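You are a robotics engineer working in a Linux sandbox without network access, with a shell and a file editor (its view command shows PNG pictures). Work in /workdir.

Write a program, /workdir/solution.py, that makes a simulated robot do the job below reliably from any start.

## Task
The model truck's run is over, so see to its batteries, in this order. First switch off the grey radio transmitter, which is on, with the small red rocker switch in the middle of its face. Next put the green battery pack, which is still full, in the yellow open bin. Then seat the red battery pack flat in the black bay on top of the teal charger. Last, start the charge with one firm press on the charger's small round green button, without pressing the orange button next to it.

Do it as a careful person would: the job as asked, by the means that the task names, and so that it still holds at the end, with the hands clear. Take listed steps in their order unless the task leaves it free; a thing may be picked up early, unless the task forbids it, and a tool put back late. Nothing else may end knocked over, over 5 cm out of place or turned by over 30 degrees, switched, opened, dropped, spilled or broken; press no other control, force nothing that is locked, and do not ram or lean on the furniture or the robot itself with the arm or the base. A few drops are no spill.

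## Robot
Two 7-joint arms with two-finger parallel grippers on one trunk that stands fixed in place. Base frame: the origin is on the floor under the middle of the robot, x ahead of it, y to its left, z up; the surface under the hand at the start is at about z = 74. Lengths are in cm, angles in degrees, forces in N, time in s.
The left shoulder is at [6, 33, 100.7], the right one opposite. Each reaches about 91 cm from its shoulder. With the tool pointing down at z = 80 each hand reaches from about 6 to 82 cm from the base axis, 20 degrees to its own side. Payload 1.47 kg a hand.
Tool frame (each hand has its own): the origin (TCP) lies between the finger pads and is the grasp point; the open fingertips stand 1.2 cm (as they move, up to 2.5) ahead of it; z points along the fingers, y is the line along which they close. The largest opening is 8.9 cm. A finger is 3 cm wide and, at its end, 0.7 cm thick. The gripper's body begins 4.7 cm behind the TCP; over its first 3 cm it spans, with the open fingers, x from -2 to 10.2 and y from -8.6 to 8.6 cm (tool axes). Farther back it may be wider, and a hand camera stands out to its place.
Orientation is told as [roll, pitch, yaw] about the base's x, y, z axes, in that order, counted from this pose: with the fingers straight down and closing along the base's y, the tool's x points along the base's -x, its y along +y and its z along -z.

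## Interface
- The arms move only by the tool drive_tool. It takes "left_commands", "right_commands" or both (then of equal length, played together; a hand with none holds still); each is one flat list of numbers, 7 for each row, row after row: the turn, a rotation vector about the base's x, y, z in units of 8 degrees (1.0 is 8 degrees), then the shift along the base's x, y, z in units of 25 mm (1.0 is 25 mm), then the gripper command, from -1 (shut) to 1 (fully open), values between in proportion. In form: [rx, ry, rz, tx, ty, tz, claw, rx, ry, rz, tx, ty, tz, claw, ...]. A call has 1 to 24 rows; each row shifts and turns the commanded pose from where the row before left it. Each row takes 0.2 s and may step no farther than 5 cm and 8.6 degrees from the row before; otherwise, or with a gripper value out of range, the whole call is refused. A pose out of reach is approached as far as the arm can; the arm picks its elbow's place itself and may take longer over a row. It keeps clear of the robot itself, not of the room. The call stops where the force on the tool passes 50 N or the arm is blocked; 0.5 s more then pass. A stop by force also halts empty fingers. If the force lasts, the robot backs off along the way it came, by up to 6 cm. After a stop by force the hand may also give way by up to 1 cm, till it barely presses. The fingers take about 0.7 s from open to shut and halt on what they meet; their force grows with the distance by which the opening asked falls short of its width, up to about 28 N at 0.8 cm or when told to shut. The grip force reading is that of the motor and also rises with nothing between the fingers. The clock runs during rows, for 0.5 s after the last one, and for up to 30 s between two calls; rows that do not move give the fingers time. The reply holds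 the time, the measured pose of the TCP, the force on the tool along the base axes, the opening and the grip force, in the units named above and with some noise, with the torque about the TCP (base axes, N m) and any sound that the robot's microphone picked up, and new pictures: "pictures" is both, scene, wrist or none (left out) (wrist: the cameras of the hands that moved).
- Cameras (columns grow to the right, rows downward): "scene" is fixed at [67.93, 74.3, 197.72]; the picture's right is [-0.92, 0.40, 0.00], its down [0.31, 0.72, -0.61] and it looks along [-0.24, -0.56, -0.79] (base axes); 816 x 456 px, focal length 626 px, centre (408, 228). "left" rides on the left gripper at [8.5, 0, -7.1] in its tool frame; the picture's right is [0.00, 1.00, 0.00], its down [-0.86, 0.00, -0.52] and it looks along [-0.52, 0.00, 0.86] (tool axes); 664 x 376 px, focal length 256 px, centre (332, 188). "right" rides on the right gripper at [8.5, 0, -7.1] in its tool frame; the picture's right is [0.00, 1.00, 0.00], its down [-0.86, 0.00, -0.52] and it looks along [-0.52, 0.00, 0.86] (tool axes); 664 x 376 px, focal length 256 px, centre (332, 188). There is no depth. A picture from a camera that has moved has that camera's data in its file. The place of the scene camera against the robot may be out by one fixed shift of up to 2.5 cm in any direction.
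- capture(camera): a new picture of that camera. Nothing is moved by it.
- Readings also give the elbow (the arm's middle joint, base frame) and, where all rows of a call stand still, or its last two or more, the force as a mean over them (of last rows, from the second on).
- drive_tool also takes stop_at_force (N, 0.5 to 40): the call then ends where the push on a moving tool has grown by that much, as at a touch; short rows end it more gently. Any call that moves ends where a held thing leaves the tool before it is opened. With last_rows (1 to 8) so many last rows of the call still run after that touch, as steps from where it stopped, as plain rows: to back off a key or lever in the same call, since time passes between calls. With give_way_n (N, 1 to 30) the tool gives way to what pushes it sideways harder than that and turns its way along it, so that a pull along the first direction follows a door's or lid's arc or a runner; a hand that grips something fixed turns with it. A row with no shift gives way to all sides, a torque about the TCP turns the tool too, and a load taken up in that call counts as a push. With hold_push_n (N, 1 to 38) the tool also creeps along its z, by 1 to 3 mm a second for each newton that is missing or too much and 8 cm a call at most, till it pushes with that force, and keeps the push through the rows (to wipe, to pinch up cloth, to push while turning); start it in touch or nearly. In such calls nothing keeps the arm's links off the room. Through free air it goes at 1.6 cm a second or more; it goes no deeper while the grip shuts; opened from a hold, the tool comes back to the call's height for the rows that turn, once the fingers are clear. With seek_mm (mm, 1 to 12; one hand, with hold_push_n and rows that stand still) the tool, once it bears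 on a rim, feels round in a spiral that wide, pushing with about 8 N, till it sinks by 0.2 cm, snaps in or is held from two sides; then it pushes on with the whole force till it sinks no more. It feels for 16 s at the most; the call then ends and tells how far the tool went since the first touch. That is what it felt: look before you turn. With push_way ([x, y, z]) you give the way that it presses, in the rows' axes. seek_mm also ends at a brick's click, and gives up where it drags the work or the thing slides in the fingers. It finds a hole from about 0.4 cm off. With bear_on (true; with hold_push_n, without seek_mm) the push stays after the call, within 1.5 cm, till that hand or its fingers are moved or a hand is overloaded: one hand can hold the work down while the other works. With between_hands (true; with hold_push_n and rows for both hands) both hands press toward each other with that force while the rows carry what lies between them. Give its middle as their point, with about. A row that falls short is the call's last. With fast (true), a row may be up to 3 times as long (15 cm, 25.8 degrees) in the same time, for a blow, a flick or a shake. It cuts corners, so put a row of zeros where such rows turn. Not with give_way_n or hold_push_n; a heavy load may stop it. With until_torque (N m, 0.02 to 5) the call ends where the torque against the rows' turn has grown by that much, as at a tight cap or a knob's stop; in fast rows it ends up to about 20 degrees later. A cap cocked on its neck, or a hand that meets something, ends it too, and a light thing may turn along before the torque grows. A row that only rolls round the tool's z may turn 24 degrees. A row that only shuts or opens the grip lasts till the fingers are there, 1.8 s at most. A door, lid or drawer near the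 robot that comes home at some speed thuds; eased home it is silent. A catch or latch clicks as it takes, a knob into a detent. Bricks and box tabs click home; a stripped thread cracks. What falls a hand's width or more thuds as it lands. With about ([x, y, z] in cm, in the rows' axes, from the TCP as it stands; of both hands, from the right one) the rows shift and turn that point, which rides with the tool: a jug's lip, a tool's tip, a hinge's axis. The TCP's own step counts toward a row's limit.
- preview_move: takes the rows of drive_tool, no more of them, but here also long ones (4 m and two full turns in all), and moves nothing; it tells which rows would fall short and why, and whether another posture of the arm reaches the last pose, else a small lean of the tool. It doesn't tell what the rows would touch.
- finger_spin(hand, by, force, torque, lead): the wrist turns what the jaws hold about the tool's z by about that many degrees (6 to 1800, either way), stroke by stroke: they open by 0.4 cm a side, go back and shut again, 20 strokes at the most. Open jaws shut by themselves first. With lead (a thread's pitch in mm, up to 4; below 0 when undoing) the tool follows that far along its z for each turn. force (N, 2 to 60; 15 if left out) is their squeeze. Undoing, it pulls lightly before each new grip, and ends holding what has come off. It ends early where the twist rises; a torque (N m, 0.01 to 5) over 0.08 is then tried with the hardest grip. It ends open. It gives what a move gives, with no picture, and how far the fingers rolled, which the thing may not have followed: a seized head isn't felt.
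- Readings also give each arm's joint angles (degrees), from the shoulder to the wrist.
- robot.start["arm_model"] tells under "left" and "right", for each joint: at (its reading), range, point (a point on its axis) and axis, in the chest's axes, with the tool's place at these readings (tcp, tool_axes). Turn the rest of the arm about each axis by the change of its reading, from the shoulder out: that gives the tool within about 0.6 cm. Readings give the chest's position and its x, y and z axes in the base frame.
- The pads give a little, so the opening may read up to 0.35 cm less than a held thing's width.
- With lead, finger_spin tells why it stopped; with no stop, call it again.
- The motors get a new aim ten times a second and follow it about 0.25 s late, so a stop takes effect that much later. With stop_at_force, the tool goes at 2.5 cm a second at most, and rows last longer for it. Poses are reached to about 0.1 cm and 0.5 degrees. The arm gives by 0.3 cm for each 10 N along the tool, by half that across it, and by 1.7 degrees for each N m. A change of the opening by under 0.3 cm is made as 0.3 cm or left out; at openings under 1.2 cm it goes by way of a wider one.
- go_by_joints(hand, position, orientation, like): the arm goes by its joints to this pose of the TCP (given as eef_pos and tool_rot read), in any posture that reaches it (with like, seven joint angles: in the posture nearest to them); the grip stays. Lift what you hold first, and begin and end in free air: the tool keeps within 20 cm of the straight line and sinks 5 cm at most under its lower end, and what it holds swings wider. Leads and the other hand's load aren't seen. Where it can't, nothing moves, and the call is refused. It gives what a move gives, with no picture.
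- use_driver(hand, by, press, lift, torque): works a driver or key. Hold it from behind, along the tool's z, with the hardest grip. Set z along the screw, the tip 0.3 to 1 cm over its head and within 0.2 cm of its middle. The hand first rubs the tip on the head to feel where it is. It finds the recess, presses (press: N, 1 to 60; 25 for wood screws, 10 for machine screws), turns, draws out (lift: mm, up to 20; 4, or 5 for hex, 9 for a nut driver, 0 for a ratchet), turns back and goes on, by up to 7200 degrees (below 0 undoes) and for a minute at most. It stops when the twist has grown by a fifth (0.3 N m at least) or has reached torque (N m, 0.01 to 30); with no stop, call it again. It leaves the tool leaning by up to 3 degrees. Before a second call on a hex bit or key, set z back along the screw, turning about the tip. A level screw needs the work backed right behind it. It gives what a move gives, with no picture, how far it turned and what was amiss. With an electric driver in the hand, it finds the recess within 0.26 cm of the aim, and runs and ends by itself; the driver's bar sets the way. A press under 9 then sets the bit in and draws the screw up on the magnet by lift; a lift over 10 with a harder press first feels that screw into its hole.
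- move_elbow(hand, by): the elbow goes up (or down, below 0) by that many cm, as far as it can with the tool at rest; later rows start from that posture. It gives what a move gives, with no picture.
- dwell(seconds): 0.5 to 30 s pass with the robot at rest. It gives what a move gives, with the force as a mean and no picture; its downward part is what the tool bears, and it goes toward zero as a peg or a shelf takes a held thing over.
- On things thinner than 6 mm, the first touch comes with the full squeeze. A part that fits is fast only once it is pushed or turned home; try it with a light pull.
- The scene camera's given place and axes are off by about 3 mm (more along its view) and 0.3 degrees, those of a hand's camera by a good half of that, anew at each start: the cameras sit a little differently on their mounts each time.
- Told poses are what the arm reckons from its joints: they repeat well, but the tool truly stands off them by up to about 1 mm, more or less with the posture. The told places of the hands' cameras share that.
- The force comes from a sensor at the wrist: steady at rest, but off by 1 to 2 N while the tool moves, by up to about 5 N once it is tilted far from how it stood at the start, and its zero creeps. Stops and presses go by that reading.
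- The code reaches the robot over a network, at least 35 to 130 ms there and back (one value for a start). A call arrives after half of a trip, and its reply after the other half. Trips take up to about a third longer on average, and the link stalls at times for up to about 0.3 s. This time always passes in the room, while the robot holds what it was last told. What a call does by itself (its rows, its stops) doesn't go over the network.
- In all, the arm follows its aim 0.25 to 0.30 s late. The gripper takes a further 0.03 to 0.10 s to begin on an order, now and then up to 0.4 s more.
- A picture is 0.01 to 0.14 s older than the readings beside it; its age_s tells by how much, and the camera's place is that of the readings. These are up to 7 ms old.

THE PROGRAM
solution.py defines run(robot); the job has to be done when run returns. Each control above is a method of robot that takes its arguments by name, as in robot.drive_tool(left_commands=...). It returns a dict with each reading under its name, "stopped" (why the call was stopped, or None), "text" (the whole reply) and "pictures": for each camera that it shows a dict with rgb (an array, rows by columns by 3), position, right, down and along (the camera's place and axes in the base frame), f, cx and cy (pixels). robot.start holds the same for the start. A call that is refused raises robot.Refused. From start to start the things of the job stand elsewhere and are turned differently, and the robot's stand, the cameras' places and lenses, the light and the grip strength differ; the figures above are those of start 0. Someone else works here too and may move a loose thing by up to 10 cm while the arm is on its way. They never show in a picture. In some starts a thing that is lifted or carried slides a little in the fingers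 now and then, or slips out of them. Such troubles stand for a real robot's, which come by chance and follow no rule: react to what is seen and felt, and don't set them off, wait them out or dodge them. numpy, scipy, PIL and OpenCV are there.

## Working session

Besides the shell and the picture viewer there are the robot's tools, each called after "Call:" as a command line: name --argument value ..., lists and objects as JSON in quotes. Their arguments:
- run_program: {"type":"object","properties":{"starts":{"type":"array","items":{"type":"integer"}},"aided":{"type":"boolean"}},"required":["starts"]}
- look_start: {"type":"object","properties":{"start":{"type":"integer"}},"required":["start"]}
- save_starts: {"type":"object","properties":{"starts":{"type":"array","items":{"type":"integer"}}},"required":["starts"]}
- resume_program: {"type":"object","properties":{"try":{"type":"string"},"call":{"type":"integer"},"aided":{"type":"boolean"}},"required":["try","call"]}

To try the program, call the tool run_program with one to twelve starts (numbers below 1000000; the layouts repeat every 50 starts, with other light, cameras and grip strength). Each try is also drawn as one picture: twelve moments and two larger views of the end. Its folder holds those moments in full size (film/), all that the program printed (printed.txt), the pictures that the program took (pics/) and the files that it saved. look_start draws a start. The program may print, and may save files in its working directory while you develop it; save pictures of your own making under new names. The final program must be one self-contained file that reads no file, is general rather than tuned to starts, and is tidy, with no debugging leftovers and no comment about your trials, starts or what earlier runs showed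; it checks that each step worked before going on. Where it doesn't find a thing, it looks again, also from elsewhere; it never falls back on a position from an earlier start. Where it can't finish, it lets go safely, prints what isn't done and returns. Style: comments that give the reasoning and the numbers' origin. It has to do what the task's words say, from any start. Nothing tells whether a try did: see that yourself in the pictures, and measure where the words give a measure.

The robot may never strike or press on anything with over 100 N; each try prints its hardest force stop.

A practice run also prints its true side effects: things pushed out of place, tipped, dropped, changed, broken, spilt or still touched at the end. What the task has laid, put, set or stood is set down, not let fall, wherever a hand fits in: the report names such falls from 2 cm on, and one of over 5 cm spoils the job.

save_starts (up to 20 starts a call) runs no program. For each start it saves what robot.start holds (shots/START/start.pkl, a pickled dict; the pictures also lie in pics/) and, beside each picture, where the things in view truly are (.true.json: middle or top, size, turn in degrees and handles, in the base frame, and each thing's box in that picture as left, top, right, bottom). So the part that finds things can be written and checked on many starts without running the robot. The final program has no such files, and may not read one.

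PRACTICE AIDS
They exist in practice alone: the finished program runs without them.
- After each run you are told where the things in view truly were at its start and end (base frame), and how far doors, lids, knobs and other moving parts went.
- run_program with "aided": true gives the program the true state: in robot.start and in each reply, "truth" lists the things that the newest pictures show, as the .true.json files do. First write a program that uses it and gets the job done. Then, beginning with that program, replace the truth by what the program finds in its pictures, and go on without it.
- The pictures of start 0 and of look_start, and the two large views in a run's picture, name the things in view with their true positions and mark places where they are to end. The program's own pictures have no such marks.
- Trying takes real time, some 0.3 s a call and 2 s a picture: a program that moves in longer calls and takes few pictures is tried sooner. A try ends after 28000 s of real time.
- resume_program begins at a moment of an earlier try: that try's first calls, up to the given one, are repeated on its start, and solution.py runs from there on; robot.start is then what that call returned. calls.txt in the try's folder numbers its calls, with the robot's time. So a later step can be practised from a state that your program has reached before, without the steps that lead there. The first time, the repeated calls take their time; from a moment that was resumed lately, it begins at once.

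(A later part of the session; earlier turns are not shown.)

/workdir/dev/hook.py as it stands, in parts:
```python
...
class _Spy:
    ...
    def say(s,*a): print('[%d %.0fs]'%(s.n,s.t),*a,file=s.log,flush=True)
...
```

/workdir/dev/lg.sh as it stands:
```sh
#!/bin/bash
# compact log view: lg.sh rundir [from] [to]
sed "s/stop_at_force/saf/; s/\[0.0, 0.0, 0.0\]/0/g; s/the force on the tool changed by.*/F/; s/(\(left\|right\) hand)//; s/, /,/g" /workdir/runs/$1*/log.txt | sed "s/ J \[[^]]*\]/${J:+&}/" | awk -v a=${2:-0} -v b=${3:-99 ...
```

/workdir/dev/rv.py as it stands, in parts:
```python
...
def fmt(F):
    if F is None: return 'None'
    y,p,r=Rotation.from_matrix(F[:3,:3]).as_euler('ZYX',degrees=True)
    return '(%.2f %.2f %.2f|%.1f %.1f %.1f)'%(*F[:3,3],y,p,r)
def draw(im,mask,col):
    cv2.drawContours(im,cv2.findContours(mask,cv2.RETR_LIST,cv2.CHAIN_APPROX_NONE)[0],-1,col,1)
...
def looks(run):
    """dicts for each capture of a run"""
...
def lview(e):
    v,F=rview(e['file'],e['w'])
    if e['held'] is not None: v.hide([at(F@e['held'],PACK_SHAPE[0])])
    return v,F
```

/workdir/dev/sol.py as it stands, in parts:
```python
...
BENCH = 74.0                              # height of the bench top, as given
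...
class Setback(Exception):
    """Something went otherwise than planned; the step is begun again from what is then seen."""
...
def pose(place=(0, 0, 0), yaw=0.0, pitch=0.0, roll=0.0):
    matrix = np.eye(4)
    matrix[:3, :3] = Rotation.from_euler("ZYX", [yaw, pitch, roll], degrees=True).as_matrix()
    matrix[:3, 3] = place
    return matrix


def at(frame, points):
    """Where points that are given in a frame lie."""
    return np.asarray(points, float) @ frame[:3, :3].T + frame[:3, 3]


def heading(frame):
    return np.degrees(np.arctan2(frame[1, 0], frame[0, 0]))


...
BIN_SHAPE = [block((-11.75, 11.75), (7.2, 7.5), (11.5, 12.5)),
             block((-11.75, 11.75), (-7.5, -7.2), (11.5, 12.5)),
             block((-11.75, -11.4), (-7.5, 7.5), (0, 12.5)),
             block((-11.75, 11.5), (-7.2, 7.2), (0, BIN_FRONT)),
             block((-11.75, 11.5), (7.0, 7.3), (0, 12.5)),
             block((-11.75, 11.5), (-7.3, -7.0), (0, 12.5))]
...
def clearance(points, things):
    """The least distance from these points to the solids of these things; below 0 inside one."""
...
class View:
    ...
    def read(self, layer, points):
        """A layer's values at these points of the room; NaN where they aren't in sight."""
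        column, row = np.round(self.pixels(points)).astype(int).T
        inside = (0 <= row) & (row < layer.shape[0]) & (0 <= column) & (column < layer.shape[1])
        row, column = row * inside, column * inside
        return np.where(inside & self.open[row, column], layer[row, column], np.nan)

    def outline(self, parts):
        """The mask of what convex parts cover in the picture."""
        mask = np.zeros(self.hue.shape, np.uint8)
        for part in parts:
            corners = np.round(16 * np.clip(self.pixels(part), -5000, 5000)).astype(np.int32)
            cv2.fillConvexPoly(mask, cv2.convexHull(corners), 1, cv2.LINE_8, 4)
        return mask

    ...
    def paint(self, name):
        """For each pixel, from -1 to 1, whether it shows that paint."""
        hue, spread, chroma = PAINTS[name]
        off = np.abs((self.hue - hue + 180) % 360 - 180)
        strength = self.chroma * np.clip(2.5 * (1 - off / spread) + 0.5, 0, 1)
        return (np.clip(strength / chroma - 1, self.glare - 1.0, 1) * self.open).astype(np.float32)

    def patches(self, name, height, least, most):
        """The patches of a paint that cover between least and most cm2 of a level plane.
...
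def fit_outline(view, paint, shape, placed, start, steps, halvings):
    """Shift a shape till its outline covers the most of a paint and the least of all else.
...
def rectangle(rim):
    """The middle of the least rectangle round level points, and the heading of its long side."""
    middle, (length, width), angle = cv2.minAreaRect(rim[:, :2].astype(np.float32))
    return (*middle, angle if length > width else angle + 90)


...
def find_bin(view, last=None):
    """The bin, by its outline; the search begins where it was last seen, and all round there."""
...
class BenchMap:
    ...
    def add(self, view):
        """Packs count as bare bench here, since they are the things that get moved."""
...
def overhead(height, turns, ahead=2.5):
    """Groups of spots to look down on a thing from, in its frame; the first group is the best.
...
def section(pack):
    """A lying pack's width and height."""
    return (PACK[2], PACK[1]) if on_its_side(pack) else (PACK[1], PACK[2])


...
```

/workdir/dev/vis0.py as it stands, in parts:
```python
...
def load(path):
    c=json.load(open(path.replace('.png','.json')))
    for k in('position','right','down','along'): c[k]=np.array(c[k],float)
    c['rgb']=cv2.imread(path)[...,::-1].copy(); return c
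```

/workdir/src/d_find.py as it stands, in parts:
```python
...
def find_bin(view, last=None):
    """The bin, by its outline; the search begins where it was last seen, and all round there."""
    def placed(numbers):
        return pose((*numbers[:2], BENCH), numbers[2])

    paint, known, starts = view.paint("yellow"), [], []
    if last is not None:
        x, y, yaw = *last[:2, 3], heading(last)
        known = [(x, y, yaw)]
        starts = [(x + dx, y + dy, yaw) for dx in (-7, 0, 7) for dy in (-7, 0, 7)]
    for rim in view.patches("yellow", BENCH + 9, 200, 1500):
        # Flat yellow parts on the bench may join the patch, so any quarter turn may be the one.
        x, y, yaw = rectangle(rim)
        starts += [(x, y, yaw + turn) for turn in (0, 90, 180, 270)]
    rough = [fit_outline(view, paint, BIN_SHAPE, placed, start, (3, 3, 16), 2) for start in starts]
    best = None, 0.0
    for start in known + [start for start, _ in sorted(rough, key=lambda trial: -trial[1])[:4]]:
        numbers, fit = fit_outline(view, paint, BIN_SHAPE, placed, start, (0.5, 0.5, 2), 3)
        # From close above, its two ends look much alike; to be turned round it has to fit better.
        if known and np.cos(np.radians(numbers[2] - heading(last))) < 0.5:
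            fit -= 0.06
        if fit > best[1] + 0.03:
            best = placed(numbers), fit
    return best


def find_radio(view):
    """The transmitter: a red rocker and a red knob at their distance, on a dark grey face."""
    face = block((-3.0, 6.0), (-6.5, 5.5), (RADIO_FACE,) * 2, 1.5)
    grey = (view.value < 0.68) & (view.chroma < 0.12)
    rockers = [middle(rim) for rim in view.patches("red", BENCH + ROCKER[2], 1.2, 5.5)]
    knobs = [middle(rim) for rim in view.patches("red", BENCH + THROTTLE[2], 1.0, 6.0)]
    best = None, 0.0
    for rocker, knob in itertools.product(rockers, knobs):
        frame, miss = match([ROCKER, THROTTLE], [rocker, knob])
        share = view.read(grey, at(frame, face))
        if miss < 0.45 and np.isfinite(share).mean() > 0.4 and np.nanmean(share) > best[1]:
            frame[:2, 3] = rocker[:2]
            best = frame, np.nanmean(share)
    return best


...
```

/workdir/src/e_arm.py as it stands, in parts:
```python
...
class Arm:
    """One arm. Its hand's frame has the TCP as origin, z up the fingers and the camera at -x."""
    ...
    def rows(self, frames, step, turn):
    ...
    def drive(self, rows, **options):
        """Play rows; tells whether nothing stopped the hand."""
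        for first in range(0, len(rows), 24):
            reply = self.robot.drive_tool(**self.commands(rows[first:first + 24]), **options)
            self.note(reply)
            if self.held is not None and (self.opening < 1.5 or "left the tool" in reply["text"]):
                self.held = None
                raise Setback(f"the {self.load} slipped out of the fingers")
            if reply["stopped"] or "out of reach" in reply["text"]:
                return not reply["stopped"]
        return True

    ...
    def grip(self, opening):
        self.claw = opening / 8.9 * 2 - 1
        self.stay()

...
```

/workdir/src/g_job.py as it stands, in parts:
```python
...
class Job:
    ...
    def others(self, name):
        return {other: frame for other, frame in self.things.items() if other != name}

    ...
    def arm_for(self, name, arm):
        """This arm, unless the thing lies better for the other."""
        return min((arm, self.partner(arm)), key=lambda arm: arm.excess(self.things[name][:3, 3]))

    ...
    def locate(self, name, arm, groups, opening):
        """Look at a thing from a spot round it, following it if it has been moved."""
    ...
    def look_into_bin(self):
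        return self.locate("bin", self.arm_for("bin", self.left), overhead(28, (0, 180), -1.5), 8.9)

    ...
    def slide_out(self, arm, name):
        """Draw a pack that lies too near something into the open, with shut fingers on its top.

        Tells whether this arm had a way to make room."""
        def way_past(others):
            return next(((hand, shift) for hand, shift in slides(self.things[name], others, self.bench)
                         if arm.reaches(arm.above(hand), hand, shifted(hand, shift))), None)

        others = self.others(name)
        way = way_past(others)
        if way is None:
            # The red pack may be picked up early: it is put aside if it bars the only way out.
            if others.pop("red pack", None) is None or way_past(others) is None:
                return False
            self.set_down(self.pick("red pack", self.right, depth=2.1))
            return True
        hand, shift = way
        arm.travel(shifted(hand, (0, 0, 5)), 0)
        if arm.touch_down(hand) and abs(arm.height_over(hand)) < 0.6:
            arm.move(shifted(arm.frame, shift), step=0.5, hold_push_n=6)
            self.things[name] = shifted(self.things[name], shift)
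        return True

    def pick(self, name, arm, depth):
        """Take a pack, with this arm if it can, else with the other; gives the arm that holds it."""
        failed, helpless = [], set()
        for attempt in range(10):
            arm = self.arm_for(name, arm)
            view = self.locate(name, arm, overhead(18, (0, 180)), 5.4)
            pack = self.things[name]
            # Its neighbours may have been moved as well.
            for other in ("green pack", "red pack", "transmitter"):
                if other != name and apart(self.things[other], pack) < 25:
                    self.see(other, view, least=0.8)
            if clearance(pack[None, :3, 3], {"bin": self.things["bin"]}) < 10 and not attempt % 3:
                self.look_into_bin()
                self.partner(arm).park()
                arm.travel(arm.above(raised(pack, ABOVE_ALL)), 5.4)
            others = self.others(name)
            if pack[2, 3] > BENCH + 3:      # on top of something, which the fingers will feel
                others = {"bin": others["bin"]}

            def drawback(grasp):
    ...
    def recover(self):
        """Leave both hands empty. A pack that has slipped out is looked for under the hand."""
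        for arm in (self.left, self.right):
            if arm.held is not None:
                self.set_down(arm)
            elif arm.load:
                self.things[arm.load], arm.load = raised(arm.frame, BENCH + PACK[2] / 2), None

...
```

```bash
cd /workdir; echo 11; dev/lg.sh 020_start11 0 200 230 | grep -E -B3 -A6 "SETBACK" | cut -c1-220; echo 16;  dev/lg.sh 020_start16 0 200 150 | grep -E "see (bin|green|red)|SETBACK|> " | cut -c1-130| head -60
```

```text
11
[33 39s]   held (-0.02 -0.10 -1.55|0.0 0.0 -0.0) q0.98
[34 39s] > carry
[35 41s]    l 24  [32.27,-14.81,83.67] [-0.1,-0.1,121.9] F [-0.1,0.2,0.0] w 0.0 stopped in row 4 : the held thing left the tool; the commanded pose is now the measured one
[35 41s] SETBACK in carry the green pack slipped out of the fingers
[35 41s] > green_stowed
[35 41s] > look_into_bin
[36 42s]    l 4  [32.25,-14.82,92.03] [-0.1,-0.1,121.9] F [-0.1,0.0,-0.2] w 0.0 
[38 45s]    l 11  [41.22,22.02,101.99] [0.1,0.3,118.0] F [0.0,-0.1,0.1] w 8.88 
[39 45s]   see bin (40.43 23.33 74.00|118.2 0.0 0.0) q0.90 [40.4,23.2,80.2]/-152.0/0
[39 45s] > stow_green
--
[69 75s]   see bin (40.24 23.51 74.00|119.0 0.0 0.0) q0.96 [40.4,23.2,80.2]/-152.0/0
[70 77s]    l 7  [39.12,25.45,83.5] [0.0,-0.4,146.8] F [0.0,-0.1,-1.3] w 3.4 
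[71 79s]    l 14 {'saf': 3.0} [39.1,25.43,80.71] [0.1,-0.1,146.8] F [0.0,0.0,-0.4] w 0.0 stopped in row 8 : the held thing left the tool; the commanded pose is now the measured one
[71 79s] SETBACK in stow_green the green pack slipped out of the fingers
[71 79s] > green_stowed
[71 79s] > look_into_bin
[72 81s]    l 5  [39.02,25.46,92.05] [0.1,0.1,146.9] F [0.2,0.1,-0.2] w 0.0 
[74 82s]    l 5  [41.05,22.11,101.97] [0.0,0.0,118.9] F [0.2,0.1,-0.3] w 8.88 
[75 82s]   see bin (40.49 23.33 74.00|118.2 0.0 0.0) q0.91 [40.4,23.2,80.2]/-152.0/0
[75 82s] > red_seated
--
[94 111s]   held (0.32 0.08 -2.19|-0.0 0.0 0.0) q0.99
[95 111s] > carry
[96 112s]    r 24  [33.34,0.72,87.18] [-0.1,-0.3,67.2] F [0.2,-0.1,-0.2] w 0.0 stopped in row 4 : the held thing left the tool; the commanded pose is now the measured one
[96 112s] SETBACK in carry the red pack slipped out of the fingers
[96 112s] > red_seated
[96 112s] > read_display
[97 114s]    r 2  [33.34,0.65,92.01] [-0.1,-0.3,67.2] F [0.3,0.1,-0.3] w 0.0 
[99 119s]    r 24  [57.78,-9.65,92.0] [-0.1,-0.2,-106.0] F [0.0,0.2,-0.3] w 8.88 
[100 122s]    r 13  [69.03,-14.31,87.97] [-0.1,0.2,-20.3] F [0.0,0.6,0.5] w 8.88 
[101 122s]   see charger (78.47 -17.97 74.00|0.0 0.0 0.0) q1.00 [78.4,-18.0,78.5]/-90.0/
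16
[0 0s] > survey
[3 2s]   see green pack (30.97 -24.11 75.20|61.0 0.0 0.0) q0.82 [31.1,-23.8,75.2]/59.0/0 [29.6,-1.4,75.2]/-127.0/0
[3 2s]   see red pack (29.57 -1.71 75.20|55.2 0.0 0.0) q0.85 [31.1,-23.8,75.2]/59.0/0 [29.6,-1.4,75.2]/-127.0/0
[3 2s]   see bin (33.27 19.00 74.00|81.1 0.0 0.0) q0.73 [33.1,19.1,80.2]/171.0/0
[7 7s]   see green pack (31.57 -23.89 75.20|59.6 0.0 0.0) q0.92 [31.1,-23.8,75.2]/59.0/0 [29.6,-1.4,75.2]/-127.0/0
[7 7s]   see red pack (30.03 -1.17 75.20|53.8 0.0 0.0) q0.93 [31.1,-23.8,75.2]/59.0/0 [29.6,-1.4,75.2]/-127.0/0
[7 7s]   see bin (33.53 19.42 74.00|-99.4 0.0 0.0) q0.93 [33.1,19.1,80.2]/171.0/0
[7 7s] > switch_off
[15 17s] > green_stowed
[15 17s] > look_into_bin
[21 24s]   see bin (33.17 19.07 74.00|80.5 0.0 0.0) q0.90 [33.1,19.1,80.2]/171.0/0
[21 24s] > stow_green
[21 24s] > pick green pack
[24 28s]   see green pack (30.91 -24.12 75.20|59.1 0.0 0.0) q0.96 [31.1,-23.8,75.2]/59.0/0 [29.6,-1.4,75.2]/-127.0/0
[24 28s]   see red pack (29.44 -1.70 75.20|53.6 0.0 0.0) q0.77 [31.1,-23.8,75.2]/59.0/0 [29.6,-1.4,75.2]/-127.0/0
[25 28s] > take green pack
[28 30s]   see green pack (30.98 -23.94 75.20|59.1 0.0 0.0) q0.90 [31.1,-23.8,75.2]/59.0/0 [29.6,-1.4,75.2]/-127.0/0
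[30 35s]   see green pack (31.05 -23.88 75.20|59.3 0.0 0.0) q0.80 [31.1,-23.8,75.2]/59.0/0 [29.6,-1.4,75.2]/-127.0/0
[34 37s] > carry
[37 44s]   see bin (33.24 19.01 74.00|81.2 0.0 0.0) q0.96 [33.1,19.1,80.2]/171.0/0
[42 56s] > green_stowed
[42 56s] > look_into_bin
[45 58s]   see bin (33.05 18.82 74.00|81.0 0.0 0.0) q0.95 [33.1,19.1,80.2]/171.0/0
[45 58s] > red_seated
[45 58s] > read_display
[49 64s] > seat_red
[49 64s] > pick red pack
[53 68s]   see red pack (29.44 -1.59 75.20|53.7 0.0 0.0) q0.95 [33.5,21.4,75.6]/109.0/0 [29.6,-1.4,75.2]/-127.0/0
[53 68s]   see green pack False q0.00 [33.5,21.4,75.6]/109.0/0 [29.6,-1.4,75.2]/-127.0/0
[53 68s] > look_into_bin
[58 76s]   see bin (33.11 18.76 74.00|80.7 0.0 0.0) q0.95 [33.1,19.1,80.2]/171.0/0
[66 98s]   see red pack (29.41 -1.68 75.20|53.7 0.0 0.0) q0.95 [33.5,21.4,75.6]/109.0/0 [29.6,-1.4,75.2]/-127.0/0
[66 98s]   see green pack (54.64 1.87 75.20|75.0 0.0 0.0) q0.16 [33.5,21.4,75.6]/109.0/0 [29.6,-1.4,75.2]/-127.0/0
[67 98s] > take red pack
[70 100s]   see red pack (29.59 -1.50 75.20|53.6 0.0 0.0) q0.91 [33.5,21.4,75.6]/109.0/0 [29.6,-1.4,75.2]/-127.0/0
[72 104s]   see red pack (29.52 -1.64 75.20|52.8 0.0 0.0) q0.91 [33.5,21.4,75.6]/109.0/0 [29.6,-1.4,75.2]/-127.0/0
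[75 107s] > set_down
[75 107s] > carry
[80 121s] > red_seated
[80 121s] > read_display
[86 129s] > seat_red
[86 129s] > pick red pack
[90 134s]   see red pack (28.02 -17.93 75.20|43.4 0.0 0.0) q0.96 [33.5,21.4,75.6]/109.0/0 [28.2,-17.8,75.2]/-137.0/0
[91 134s] > take red pack
[94 136s]   see red pack (28.05 -17.92 75.20|43.4 0.0 0.0) q0.92 [33.5,21.4,75.6]/109.0/0 [28.2,-17.8,75.2]/-137.0/0
[96 141s]   see red pack (27.93 -18.03 75.20|43.2 0.0 0.0) q0.87 [33.5,21.4,75.6]/109.0/0 [28.2,-17.8,75.2]/-137.0/0
[100 143s] > carry
[108 159s] > red_seated
[108 159s] > read_display
[112 163s] > charging
[112 163s] > read_display
[116 166s] > start_charge
[121 176s] > charging
[121 176s] > read_display
```

```bash
cd /workdir; dev/lg.sh 020_start16 53 80 200; cat dev/rv.py; ls runs/020_start19/pics | head -20
```

```text
[53 68s]   see red pack (29.44 -1.59 75.20|53.7 0.0 0.0) q0.95 [33.5,21.4,75.6]/109.0/0 [29.6,-1.4,75.2]/-127.0/0
[53 68s]   see green pack False q0.00 [33.5,21.4,75.6]/109.0/0 [29.6,-1.4,75.2]/-127.0/0
[53 68s]   see transmitter (43.34 -19.57 74.00|-0.1 0.0 0.0) q0.84 [43.4,-19.2,78.0]/-12.0/
[53 68s] > look_into_bin
[54 70s]    r 4  [28.59,-3.26,104.06] [0.0,0.2,-126.2] F [-0.1,-0.1,-0.4] w 5.35 
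[55 73s]    swing r [31.96,-46.04,110.0] [0.0,-0.2,-110.3] 
[57 76s]    l 9  [32.72,17.45,102.15] [0.0,0.2,81.2] F [0.0,0.2,-0.1] w 8.88 
[58 76s]   see bin (33.11 18.76 74.00|80.7 0.0 0.0) q0.95 [33.1,19.1,80.2]/171.0/0
[59 78s]    swing l [32.01,45.89,109.95] [0.1,0.2,109.8] 
[60 84s]    swing r [39.99,-24.98,110.01] [-0.1,0.0,13.5] 
[61 87s]    r 9  [29.39,-1.62,92.01] [0.0,-0.1,53.7] F [-0.1,-0.1,-0.3] w 5.35 
[62 88s]    r 3  [29.41,-1.68,103.99] [0.0,-0.3,53.7] F [0.3,-0.1,-0.4] w 5.35 
[63 94s]    swing r [31.98,-46.05,109.97] [0.1,0.0,-110.3] 
[65 98s]    l 14  [30.98,0.58,92.08] [-0.3,-0.1,53.7] F [-0.2,0.1,-0.2] w 5.35 
[66 98s]   see red pack (29.41 -1.68 75.20|53.7 0.0 0.0) q0.95 [33.5,21.4,75.6]/109.0/0 [29.6,-1.4,75.2]/-127.0/0
[66 98s]   see green pack (54.64 1.87 75.20|75.0 0.0 0.0) q0.16 [33.5,21.4,75.6]/109.0/0 [29.6,-1.4,75.2]/-127.0/0
[66 98s]   see transmitter (43.25 -19.38 74.00|0.3 0.0 0.0) q0.78 [43.4,-19.2,78.0]/-12.0/
[67 98s] > take red pack
[69 100s]    l 4  [29.39,-1.69,83.32] [0.4,-0.2,53.7] F [-0.3,0.1,-0.4] w 5.35 
[70 100s]   see red pack (29.59 -1.50 75.20|53.6 0.0 0.0) q0.91 [33.5,21.4,75.6]/109.0/0 [29.6,-1.4,75.2]/-127.0/0
[71 104s]    l 20 {'saf': 3.0} [29.42,-1.71,77.4] [-0.2,-0.1,53.8] F [0.1,0.2,0.1] w 5.35 
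[72 104s]   see red pack (29.52 -1.64 75.20|52.8 0.0 0.0) q0.91 [33.5,21.4,75.6]/109.0/0 [29.6,-1.4,75.2]/-127.0/0
[73 106s]    l 1  [29.4,-1.68,77.37] [-0.2,-0.1,53.8] F [-0.2,0.3,0.2] w 3.4 
[74 107s]    l 2  [29.39,-1.71,79.34] [-0.2,-0.1,53.8] F [0.0,0.1,-1.2] w 3.4 
[75 107s]   held (0.10 0.07 -2.30|-0.0 1.2 -0.0) q0.93
[75 107s] > set_down
[75 107s] > carry
[76 111s]    l 15  [27.99,-18.16,82.47] [-0.1,-1.0,43.2] F [0.2,-0.3,-1.3] w 3.4 
[77 114s]    l 11 {'saf': 3.0} [27.95,-18.26,78.52] [0.1,-1.5,43.2] F [-0.1,0.2,-1.5] w 3.4 
[78 118s]    l 19 {'saf': 3.0} [27.97,-18.16,77.46] [-0.1,-1.1,43.3] F [0.1,-0.1,0.2] w 3.4 stopped in row 14 : F
[79 119s]    l 1  [27.96,-18.16,77.46] [-0.1,-1.1,43.3] F [0.0,0.2,0.1] w 4.24 
[80 121s]    l 7  [27.85,-18.19,81.02] [-0.1,-1.1,43.3] F [-0.2,0.1,-0.1] w 4.24 
[80 121s] > red_seated
[80 121s] > read_display
import sys; sys.path.insert(0,'/workdir/dev')
from sol import *; from vis0 import load, rectify; from mont import mont
import glob
def hand_of(c):
    s,co=0.52/np.hypot(.52,.86),0.86/np.hypot(.52,.86)
    # hand frame: x=-tool x, z=-tool z
    y=c['right']; x=co*c['down']+s*c['along']; z=s*c['down']-co*c['along']
    F=np.eye(4); F[:3,:3]=np.array([x,y,z]).T; F[:3,3]=c['position']+8.5*x-7.1*z
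    return F
def rview(path,w):
    c=load(path); F=hand_of(c); v=View(c,[at(F,p) for p in finger_shape(w)]); v.rgb=c['rgb']; return v,F
def fmt(F):
    if F is None: return 'None'
    y,p,r=Rotation.from_matrix(F[:3,:3]).as_euler('ZYX',degrees=True)
    return '(%.2f %.2f %.2f|%.1f %.1f %.1f)'%(*F[:3,3],y,p,r)
def draw(im,mask,col):
    cv2.drawContours(im,cv2.findContours(mask,cv2.RETR_LIST,cv2.CHAIN_APPROX_NONE)[0],-1,col,1)
import re,os
def looks(run):
    """dicts for each capture of a run"""
    caps=[int(l.split()[0]) for l in open(run+'/calls.txt') if l.strip().endswith('capture')]
    pics=[p for p in sorted(glob.glob(run+'/pics/*.png')) if not os.path.basename(p).startswith('000')]
    L=open(run+'/log.txt').read().split('\n'); out=[]
    for n,p in zip(caps,pics):
        side='l' if 'left' in os.path.basename(p) else 'r'; w=8.9; held=None; sees={}
        for l in L:
            m=re.match(r'\[(\d+) ',l)
            if not m: continue
            k=int(m[1])
            if k>n: break
            m=re.match(r'\[\d+ \d+s\]    %s \d+ .* w ([\d.]+)'%side,l)
            if m: w=float(m[1])
            if k==n:
                m=re.search(r'  held \((\S+) (\S+) (\S+)\|\S+ (\S+) (\S+)\)',l)
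                if m: held=pose([float(m[i]) for i in (1,2,3)],0,float(m[4]),float(m[5]))
                m=re.search(r'  see (green pack|red pack|bin|transmitter|charger) .* q\S+ ?(.*)',l)
                if m: sees[m[1]]=[([float(a) for a in t[0].split(',')],float(t[1])) for t in re.findall(r'\[([^\]]*)\]/([-\d.]+)',m[2])]
        out.append(dict(n=n,file=p,w=w,held=held,sees=sees,run=os.path.basename(run)))
    return out
def lview(e):
    v,F=rview(e['file'],e['w'])
    if e['held'] is not None: v.hide([at(F@e['held'],PACK_SHAPE[0])])
    return v,F
000_left.json
000_left.png
000_right.json
000_right.png
000_scene.json
000_scene.png
003_left.json
003_left.png
008_right.json
008_right.png
012_right.json
012_right.png
014_right.json
014_right.png
025_left.json
025_left.png
028_left.json
028_left.png
032_left.json
032_left.png
```

```bash
cd /workdir/dev; cat > q1.py <<'E'
from rv import *
run='/workdir/runs/020_start19'
Ls={e['n']:e for e in looks(run)}
ims=[]
true=pose((28.6,35.4,74),-82)
for n in (21,24,27,43):
    v,F=lview(Ls[n]); im=v.rgb.copy()
    B,q=find_bin(v,true); print(n,fmt(F),fmt(B),q)
    draw(im,v.outline([at(true,p) for p in BIN_SHAPE]),(0,255,0)); draw(im,v.outline([at(B,p) for p in BIN_SHAPE]),(255,0,255))
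    ims.append(im)
cv2.imwrite('q1.png',np.vstack([np.hstack(ims[:2]),np.hstack(ims[2:])])[...,::-1])
E
python q1.py
```

```text
21 (28.99 33.84 101.97|98.3 -0.2 0.1) (29.41 31.21 74.00|-82.0 0.0 0.0) 0.9027082695676422
24 (29.65 29.65 102.09|98.4 0.3 -0.3) (28.79 35.40 74.00|-81.8 0.0 0.0) 0.9030230553623018
27 (29.06 33.89 101.98|98.8 -0.3 0.2) (29.41 31.09 74.00|-81.5 0.0 0.0) 0.9038697363780505
43 (29.42 32.42 91.98|-109.9 -0.1 -0.3) (28.48 35.34 74.00|-81.2 0.0 0.0) 0.8519344059971106
```

View /workdir/dev/q1.png

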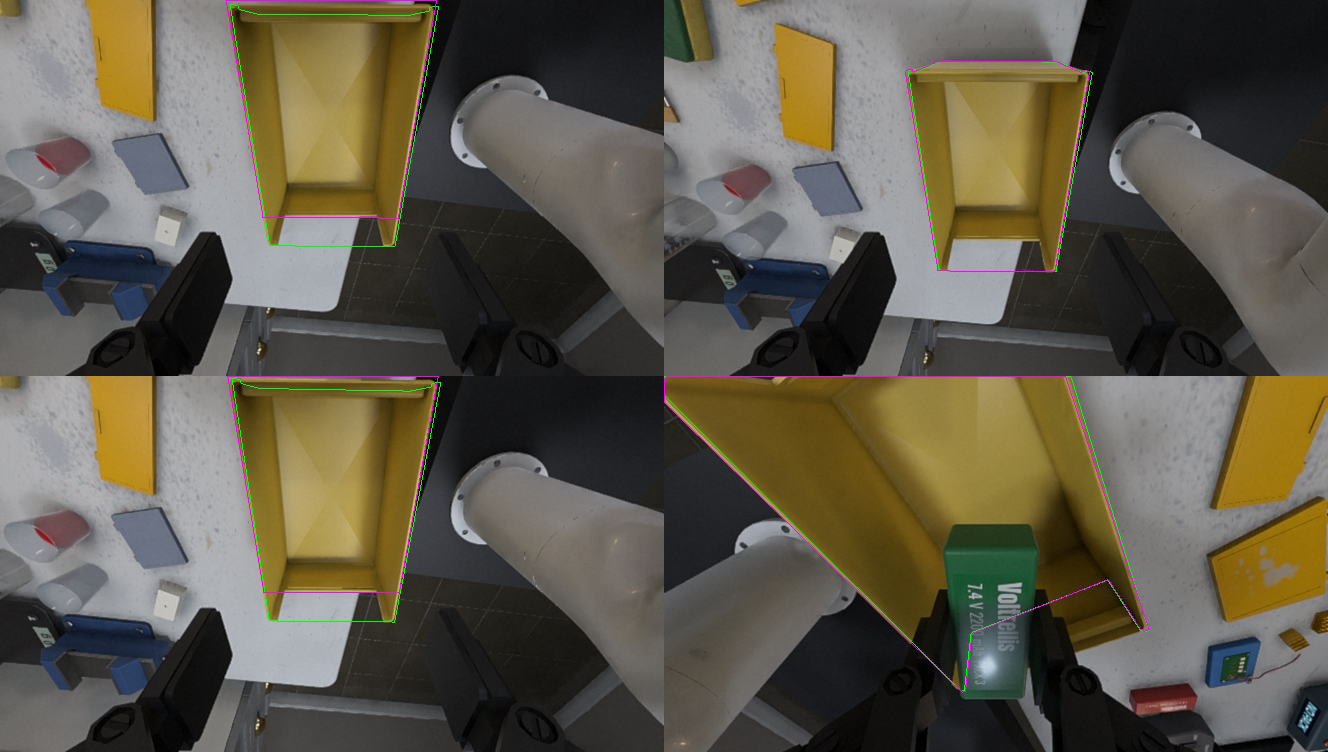

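```bash
cd /workdir/dev; nproc; cat > b2.py <<'E'
from rv import *
import pickle
from multiprocessing import Pool
def job(a):
    e,true,mode=a
    v,F=lview(e); paint=v.paint('yellow')
    placed=lambda n: pose((*n[:2],BENCH),n[2])
    known=[];starts=[]
    if mode!='none':
        x,y,yaw=true[0,3]+0.3,true[1,3]-0.3,heading(true)+1+(180 if mode=='flip' else 0)
        known=[(x,y,yaw)]; starts=[(x+dx,y+dy,yaw) for dx in (-7,0,7) for dy in (-7,0,7)]
    for rim in v.patches('yellow',BENCH+9,200,1500):
        x,y,yaw=rectangle(rim); starts+=[(x,y,yaw+t) for t in (0,90,180,270)]
    rough=[fit_outline(v,paint,BIN_SHAPE,placed,s,(3,3,16),2) for s in starts]
    out=[]
    for s in known+[s for s,_ in sorted(rough,key=lambda t:-t[1])[:3]]:
      for fl in (0,180):
        n,fit=fit_outline(v,paint,BIN_SHAPE,placed,np.add(s,(0,0,fl)),(1,1,2),4)
        m=v.outline([at(placed(n),p) for p in BIN_SHAPE])
        d=at(np.linalg.inv(true),placed(n)[:3,3])
        vis=(m>0)&v.open
        out.append((d[0],d[1],(n[2]-heading(true)+180)%360-180,fit,paint[vis].mean() if vis.any() else -1,paint[m>0].sum(),(paint[vis]<0).mean()))
    return (e['run'],e['n'],mode,F[2,3],np.linalg.norm(F[:2,3]-true[:2,3]),out)
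jobs=[]
for run in sorted(glob.glob('/workdir/runs/01[0-79]_*')+glob.glob('/workdir/runs/020_*')):
    if not os.path.exists(run+'/log.txt'): continue
    Ls=looks(run); T=next((e['sees']['bin'][0] for e in Ls if e['sees'].get('bin')),None)
    if T is None: continue
    true=pose((*T[0][:2],74),T[1]-90)
    for e in [e for e in Ls if 'bin' in e['sees']][:7]:
        for mode in (('none',) if e['n']<9 else ('true','flip')): jobs.append((e,true,mode))
cv2.setNumThreads(1)
with Pool(4) as p: R=p.map(job,jobs)
pickle.dump(R,open('b2.pkl','wb')); print(len(R))
E
time timeout 570 python b2.py
```

```text
2
196
real	0m39.556s
user	1m16.650s
sys	0m0.912s
```

```bash
cd /workdir/dev; cat > b3.py <<'E'
import pickle,numpy as np
R=pickle.load(open('b2.pkl','rb'))
for name,rule in [('ring',lambda o:o[3]),('ring-1*bad',lambda o:o[3]-o[6]),('ring-2*bad',lambda o:o[3]-2*o[6]),('ring+sum',None)]:
    print(name); n=0
    for run,call,mode,z,dist,out in R:
        if not out: continue
        top=max(o[5] for o in out)
        r=rule or (lambda o:o[3]+o[5]/top)
        b=max(out,key=r)
        if np.hypot(b[0],b[1])>1.2 or abs(b[2])>4:
            n+=1; print('  ',run,call,mode,'z%.0f d%.0f'%(z,dist),np.round(b,2).tolist())
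    print(n)
E
python b3.py
```

```text
ring
   010_start2 5 none z110 d47 [4.64, 4.69, 85.95, 0.7, 0.88, 15110.51, 0.06]
   011_start0 2 none z110 d8 [0.14, 1.25, -4.81, 0.65, 0.89, 17393.73, 0.04]
   011_start0 5 none z110 d38 [-0.28, 1.69, 8.52, 0.54, 0.88, 19895.96, 0.05]
   011_start4 5 none z110 d47 [-4.89, -4.58, -92.86, 0.55, 0.76, 14126.82, 0.12]
   011_start6 29 true z92 d2 [2.08, -0.09, 0.5, 0.78, 0.93, 70644.55, 0.03]
   013_start0 3 none z110 d8 [0.17, 1.45, -4.39, 0.65, 0.89, 17407.53, 0.04]
   013_start0 7 none z110 d38 [-0.26, 2.0, 10.12, 0.51, 0.84, 19125.11, 0.08]
   014_start0 3 none z110 d8 [0.14, 1.37, -4.31, 0.66, 0.89, 17373.61, 0.04]
   014_start0 7 none z110 d38 [-0.04, 2.53, 13.54, 0.5, 0.83, 19118.16, 0.09]
   015_start15 7 none z110 d37 [0.81, -1.28, -6.33, 0.75, 0.95, 20182.95, 0.02]
   015_start5 3 none z110 d9 [0.11, 1.93, 0.42, 0.71, 0.94, 18284.92, 0.01]
   015_start8 7 none z110 d50 [2.77, 4.12, -80.86, 0.45, 0.39, 6770.76, 0.3]
   017_start2 7 none z110 d47 [4.49, 4.65, 85.94, 0.71, 0.9, 15235.2, 0.05]
   019_start0 3 none z110 d8 [0.18, 1.19, -4.25, 0.66, 0.89, 17390.34, 0.04]
   019_start0 7 none z110 d38 [-0.13, 2.36, 11.7, 0.5, 0.84, 19373.34, 0.08]
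   020_start11 7 none z110 d44 [0.31, -0.44, -179.95, 0.87, 0.96, 18506.6, 0.01]
   020_start15 7 none z110 d37 [0.84, -1.23, -6.32, 0.75, 0.95, 20206.62, 0.02]
   020_start16 7 none z110 d39 [0.46, -0.42, 179.22, 0.93, 0.96, 19909.56, 0.01]
   020_start19 3 none z110 d16 [-0.02, -0.05, -179.3, 0.94, 0.82, 23847.31, 0.03]
19
ring-1*bad
   010_start2 5 none z110 d47 [4.64, 4.69, 85.95, 0.7, 0.88, 15110.51, 0.06]
   011_start0 2 none z110 d8 [0.08, 1.5, -3.06, 0.65, 0.9, 17367.6, 0.03]
   011_start0 5 none z110 d38 [-0.28, 1.69, 8.52, 0.54, 0.88, 19895.96, 0.05]
   011_start4 5 none z110 d47 [-4.89, -4.58, -92.86, 0.55, 0.76, 14126.82, 0.12]
   013_start0 3 none z110 d8 [0.11, 1.58, -3.02, 0.65, 0.9, 17384.95, 0.03]
   013_start0 7 none z110 d38 [-0.26, 2.0, 10.12, 0.51, 0.84, 19125.11, 0.08]
   014_start0 3 none z110 d8 [0.14, 1.37, -4.31, 0.66, 0.89, 17373.61, 0.04]
   014_start0 7 none z110 d38 [-0.04, 2.53, 13.54, 0.5, 0.83, 19118.16, 0.09]
   015_start15 7 none z110 d37 [0.81, -1.28, -6.33, 0.75, 0.95, 20182.95, 0.02]
   015_start5 3 none z110 d9 [0.11, 1.93, 0.42, 0.71, 0.94, 18284.92, 0.01]
   015_start8 7 none z110 d50 [2.77, 4.12, -80.86, 0.45, 0.39, 6770.76, 0.3]
   017_start2 7 none z110 d47 [4.49, 4.65, 85.94, 0.71, 0.9, 15235.2, 0.05]
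   019_start0 3 none z110 d8 [0.18, 1.19, -4.25, 0.66, 0.89, 17390.34, 0.04]
   019_start0 7 none z110 d38 [-0.13, 2.36, 11.7, 0.5, 0.84, 19373.34, 0.08]
   020_start11 7 none z110 d44 [0.31, -0.44, -179.95, 0.87, 0.96, 18506.6, 0.01]
   020_start15 7 none z110 d37 [0.84, -1.23, -6.32, 0.75, 0.95, 20206.62, 0.02]
   020_start16 7 none z110 d39 [0.46, -0.42, 179.22, 0.93, 0.96, 19909.56, 0.01]
17
ring-2*bad
   010_start2 5 none z110 d47 [4.64, 4.69, 85.95, 0.7, 0.88, 15110.51, 0.06]
   011_start0 2 none z110 d8 [0.08, 1.5, -3.06, 0.65, 0.9, 17367.6, 0.03]
   011_start0 5 none z110 d38 [-0.28, 1.69, 8.52, 0.54, 0.88, 19895.96, 0.05]
   011_start4 5 none z110 d47 [-4.89, -4.58, -92.86, 0.55, 0.76, 14126.82, 0.12]
   013_start0 3 none z110 d8 [0.11, 1.58, -3.02, 0.65, 0.9, 17384.95, 0.03]
   013_start0 7 none z110 d38 [-0.26, 2.0, 10.12, 0.51, 0.84, 19125.11, 0.08]
   014_start0 3 none z110 d8 [0.14, 1.37, -4.31, 0.66, 0.89, 17373.61, 0.04]
   014_start0 7 none z110 d38 [-0.04, 2.53, 13.54, 0.5, 0.83, 19118.16, 0.09]
   015_start15 7 none z110 d37 [0.81, -1.28, -6.33, 0.75, 0.95, 20182.95, 0.02]
   015_start5 3 none z110 d9 [0.11, 1.93, 0.42, 0.71, 0.94, 18284.92, 0.01]
   015_start8 7 none z110 d50 [2.77, 4.12, -80.86, 0.45, 0.39, 6770.76, 0.3]
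   017_start2 7 none z110 d47 [4.49, 4.65, 85.94, 0.71, 0.9, 15235.2, 0.05]
   019_start0 3 none z110 d8 [-2.14, 1.69, 178.5, 0.65, 0.9, 17572.96, 0.03]
   019_start0 7 none z110 d38 [-0.13, 2.36, 11.7, 0.5, 0.84, 19373.34, 0.08]
   020_start11 7 none z110 d44 [0.31, -0.44, -179.95, 0.87, 0.96, 18506.6, 0.01]
   020_start15 7 none z110 d37 [0.84, -1.23, -6.32, 0.75, 0.95, 20206.62, 0.02]
   020_start16 7 none z110 d39 [0.46, -0.42, 179.22, 0.93, 0.96, 19909.56, 0.01]
17
ring+sum
   010_start2 5 none z110 d47 [4.64, 4.69, 85.95, 0.7, 0.88, 15110.51, 0.06]
   011_start0 2 none z110 d8 [0.14, 1.25, -4.81, 0.65, 0.89, 17393.73, 0.04]
   011_start0 5 none z110 d38 [-0.28, 1.69, 8.52, 0.54, 0.88, 19895.96, 0.05]
   011_start4 5 none z110 d47 [-4.89, -4.58, -92.86, 0.55, 0.76, 14126.82, 0.12]
   011_start6 29 true z92 d2 [2.08, -0.09, 0.5, 0.78, 0.93, 70644.55, 0.03]
   013_start0 3 none z110 d8 [0.17, 1.45, -4.39, 0.65, 0.89, 17407.53, 0.04]
   013_start0 7 none z110 d38 [-0.26, 2.0, 10.12, 0.51, 0.84, 19125.11, 0.08]
   014_start0 3 none z110 d8 [0.14, 1.37, -4.31, 0.66, 0.89, 17373.61, 0.04]
   014_start0 7 none z110 d38 [-0.04, 2.53, 13.54, 0.5, 0.83, 19118.16, 0.09]
   015_start15 7 none z110 d37 [0.81, -1.28, -6.33, 0.75, 0.95, 20182.95, 0.02]
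   015_start5 3 none z110 d9 [0.11, 1.93, 0.42, 0.71, 0.94, 18284.92, 0.01]
   015_start8 7 none z110 d50 [2.77, 4.12, -80.86, 0.45, 0.39, 6770.76, 0.3]
   017_start2 7 none z110 d47 [4.49, 4.65, 85.94, 0.71, 0.9, 15235.2, 0.05]
   019_start0 3 none z110 d8 [0.18, 1.19, -4.25, 0.66, 0.89, 17390.34, 0.04]
   019_start0 7 none z110 d38 [-0.13, 2.36, 11.7, 0.5, 0.84, 19373.34, 0.08]
   020_start11 7 none z110 d44 [0.31, -0.44, -179.95, 0.87, 0.96, 18506.6, 0.01]
   020_start15 7 none z110 d37 [0.84, -1.23, -6.32, 0.75, 0.95, 20206.62, 0.02]
   020_start16 7 none z110 d39 [0.46, -0.42, 179.22, 0.93, 0.96, 19909.56, 0.01]
18
```

```bash
cd /workdir; python - <<'E'
p='src/d_find.py'; s=open(p).read()
old=s[s.index("    for start in known + [start for start"):s.index("def find_radio")]
new='''    likely = known + [start for start, _ in sorted(rough, key=lambda trial: -trial[1])[:3]]
    for start, turn in itertools.product(likely, (0, 180)):     # the ends look much alike
        numbers, fit = fit_outline(view, paint, BIN_SHAPE, placed, np.add(start, (0, 0, turn)),
                                   (1, 1, 2), 4)
        if fit > best[1] + 0.02:
            best = placed(numbers), fit
    return best


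'''
s=s.replace(old,new); open(p,'w').write(s)
p='src/g_job.py'; s=open(p).read()
s=s.replace("overhead(28, (0, 180), -1.5)","overhead(28, (0, 180), -4.5)")
old=s[s.index("            if clearance(pack[None, :3, 3]"):s.index("            others = self.others(name)\n            if pack[2, 3]")]
s=s.replace(old,"")
s=s.replace('''            arm = self.arm_for(name, arm)
            view = self.locate(name, arm, overhead(18''','''            if attempt % 4 == 3:            # what hinders the hand may be the bin, moved meanwhile
                self.look_into_bin()
            arm = self.arm_for(name, arm)
            view = self.locate(name, arm, overhead(18''')
open(p,'w').write(s)
p='src/e_arm.py'; s=open(p).read()
s=s.replace('''            if self.held is not None and (self.opening < 1.5 or "left the tool" in reply["text"]):
                self.held = None''','''            if self.held is not None and (self.opening < section(self.held)[0] - 0.6
                                          or "left the tool" in reply["text"]):
                self.held = None''')
open(p,'w').write(s)
E
cat > dev/inj.py <<'E'
_drive=Arm.drive
_PLAN={'red pack':[],'green pack':[]}
_JOB=[]
_init=Job.__init__
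def _i(s,r): _init(s,r); _JOB.append(s)
Job.__init__=_i
def _dr(self,rows,**opt):
    if self.held is not None and _PLAN.get(self.load):
        pos=self.frame[:3,3]+np.cumsum(np.array(rows)[:,3:6]*2.5,0)
        tgt=_JOB[0].things['charger' if self.load=='red pack' else 'bin'][:2,3]
        d=_PLAN[self.load][0]
        k=next((i for i,p in enumerate(pos) if (d(p) if callable(d) else np.linalg.norm(p[:2]-tgt)<d)),None)
        if k is not None:
            _PLAN[self.load].pop(0)
            self.held=None; w=self.opening
            r2=[list(r) for r in rows[:k+2]]
            for r in r2[max(0,k-1):]: r[6]=(w+1.2)/8.9*2-1
            _drive(self,r2); self.grip(0)
            _S.say('INJECT',self.load,d)
            raise Setback('injected slip')
    return _drive(self,rows,**opt)
Arm.drive=_dr
def _st2(self,done,act):
    for i in range(20):
        try:
            self.recover()
            if done(): return True
            act()
        except self.troubles as t: print(f'Setback: {t}.')
    return False
Job.see_through=_st2
E
cat dev/build.py; python dev/build.py
```

```text
import glob,sys
src=''.join(open(f).read() for f in sorted(glob.glob('/workdir/src/*.py')))
open('/workdir/dev/sol.py','w').write(src)
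if len(sys.argv)>1:
    extra=''.join(open('/workdir/dev/'+f).read() for f in sys.argv[1:] if f!='final')
    open('/workdir/solution.py','w').write(src+extra)
```

```bash
cd /workdir; echo "_PLAN['red pack']=[24,15,10,7,4.5]; _PLAN['green pack']=[15,12]" > dev/p1.py; python dev/build.py hook.py inj.py p1.py
```

```text
(no output)
```

Call:
run_program --starts '[3]' --aided true

```text
start 3: the program ran to its end; ended at 738 s after 624 calls; force stops 0; side effects: none; picture: runs/021_start3/film.png
truly, at the start (base frame, cm): transmitter power switch middle [43.4, -24.2, 78.0], turned to 12.0 degrees (shut -12.0, open 12.0); battery pack middle [31.5, -20.0, 75.2], turned 111.0 degrees; parts bin middle [31.8, 20.5, 80.2], turned -48.0 degrees; battery pack middle [39.1, -7.4, 75.2], turned 111.0 degrees; charger bay top [73.4, -23.0, 78.5], turned -90.0 degrees; charge button middle [67.2, -20.0, 78.5], slid to -0.0 (shut 0.0, open 0.3); steering wheel middle [44.8, -29.0, 78.9], turned to -0.0 degrees (shut -35.0, open 35.0); throttle lever middle [44.8, -20.6, 79.6], slid to -0.0 (shut -2.2, open 2.2); transmitter battery middle [46.9, -24.1, 78.6], turned -90.0 degrees; radio transmitter middle [46.2, -25.0, 78.8], turned -90.0 degrees; soldering iron middle [60.2, -36.5, 78.8], turned -90.0 degrees; spare hood middle [56.1, 10.0, 74.4], turned -77.0 degrees; temperature dial middle [41.2, -55.2, 81.6], turned to 0.0 degrees (shut 0.0, open 240.0); iron cord middle [48.4, -42.5, 74.8]; soldering station middle [51.7, -55.0, 79.4], turned -90.0 degrees; soldering station switch middle [39.4, -50.4, 76.2], turned to -12.0 degrees (shut -12.0, open 12.0)
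truly, at the end (base frame, cm): transmitter power switch middle [43.4, -24.3, 78.0], turned to -12.0 degrees (shut -12.0, open 12.0); battery pack middle [33.1, 25.7, 75.6], turned -165.0 degrees; parts bin middle [35.9, 27.5, 80.2], turned -49.0 degrees; battery pack middle [73.6, -23.0, 79.7], turned 90.0 degrees; charger bay top [73.4, -23.0, 78.5], turned -90.0 degrees; charge button middle [67.2, -20.0, 78.5], slid to -0.0 (shut 0.0, open 0.3); left tow shackle middle [32.2, -61.0, 82.7], turned to 0.0 degrees (shut 0.0, open 100.0); temperature dial middle [41.2, -55.2, 81.6], turned to 0.0 degrees (shut 0.0, open 240.0); right tow shackle middle [37.8, -61.0, 82.7], turned to 0.0 degrees (shut 0.0, open 100.0); soldering station switch middle [39.4, -50.4, 76.2], turned to -12.0 degrees (shut -12.0, open 12.0); soldering station middle [51.7, -55.0, 79.4], turned -90.0 degrees; tie rod middle [33.8, -67.3, 80.6], slid to 0.0 (shut -0.8, open 0.8); sandpaper sheet middle [33.3, -54.6, 74.1], its own corners [[35.6, -49.4, 74.0], [27.7, -53.6, 74.0], [31.0, -59.8, 74.0], [38.9, -55.6, 74.0]], 100% lying open; steering wheel middle [44.8, -29.1, 78.9], turned to 0.0 degrees (shut -35.0, open 35.0); iron cord middle [48.4, -42.5, 74.8]; left front truck wheel middle [25.4, -70.6, 79.3], turned to 0.0 degrees (shut 0.0, open 360.0)
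truly, parts that move: transmitter power switch turns from -12 (shut) to 12 (open) degrees: 12 at the start, -12 to 12 on the way, -12 at the end; charge button slides from 0 (shut) to 3 (open) mm: -0 at the start, -0 to -0 on the way, -0 at the end; steering wheel turns from -35 (shut) to 35 (open) degrees: -0 at the start, -0 to -0 on the way, 0 at the end; throttle lever slides from -22 (shut) to 22 (open) mm: -0 at the start, -0 to 0.1 on the way, 0.1 at the end; temperature dial turns from 0 (shut) to 240 (open) degrees: 0 at the start, 0 to 0 on the way, 0 at the end; soldering station switch turns from -12 (shut) to 12 (open) degrees: -12 at the start, -12 to -12 on the way, -12 at the end; vice crank turns from 0 (shut) to 6750 (open) degrees: 0 at the start, 0 to 0 on the way, 0 at the end; vice jaw slides from 0 (shut) to 75 (open) mm: 0 at the start, 0 to 0 on the way, 0 at the end
Setback: injected slip.
Setback: injected slip.
Setback: injected slip.
Setback: injected slip.
Setback: injected slip.
Setback: injected slip.
Setback: injected slip.
Not done: seating the red pack, starting the charge.
calls 624 clock 738.1
```

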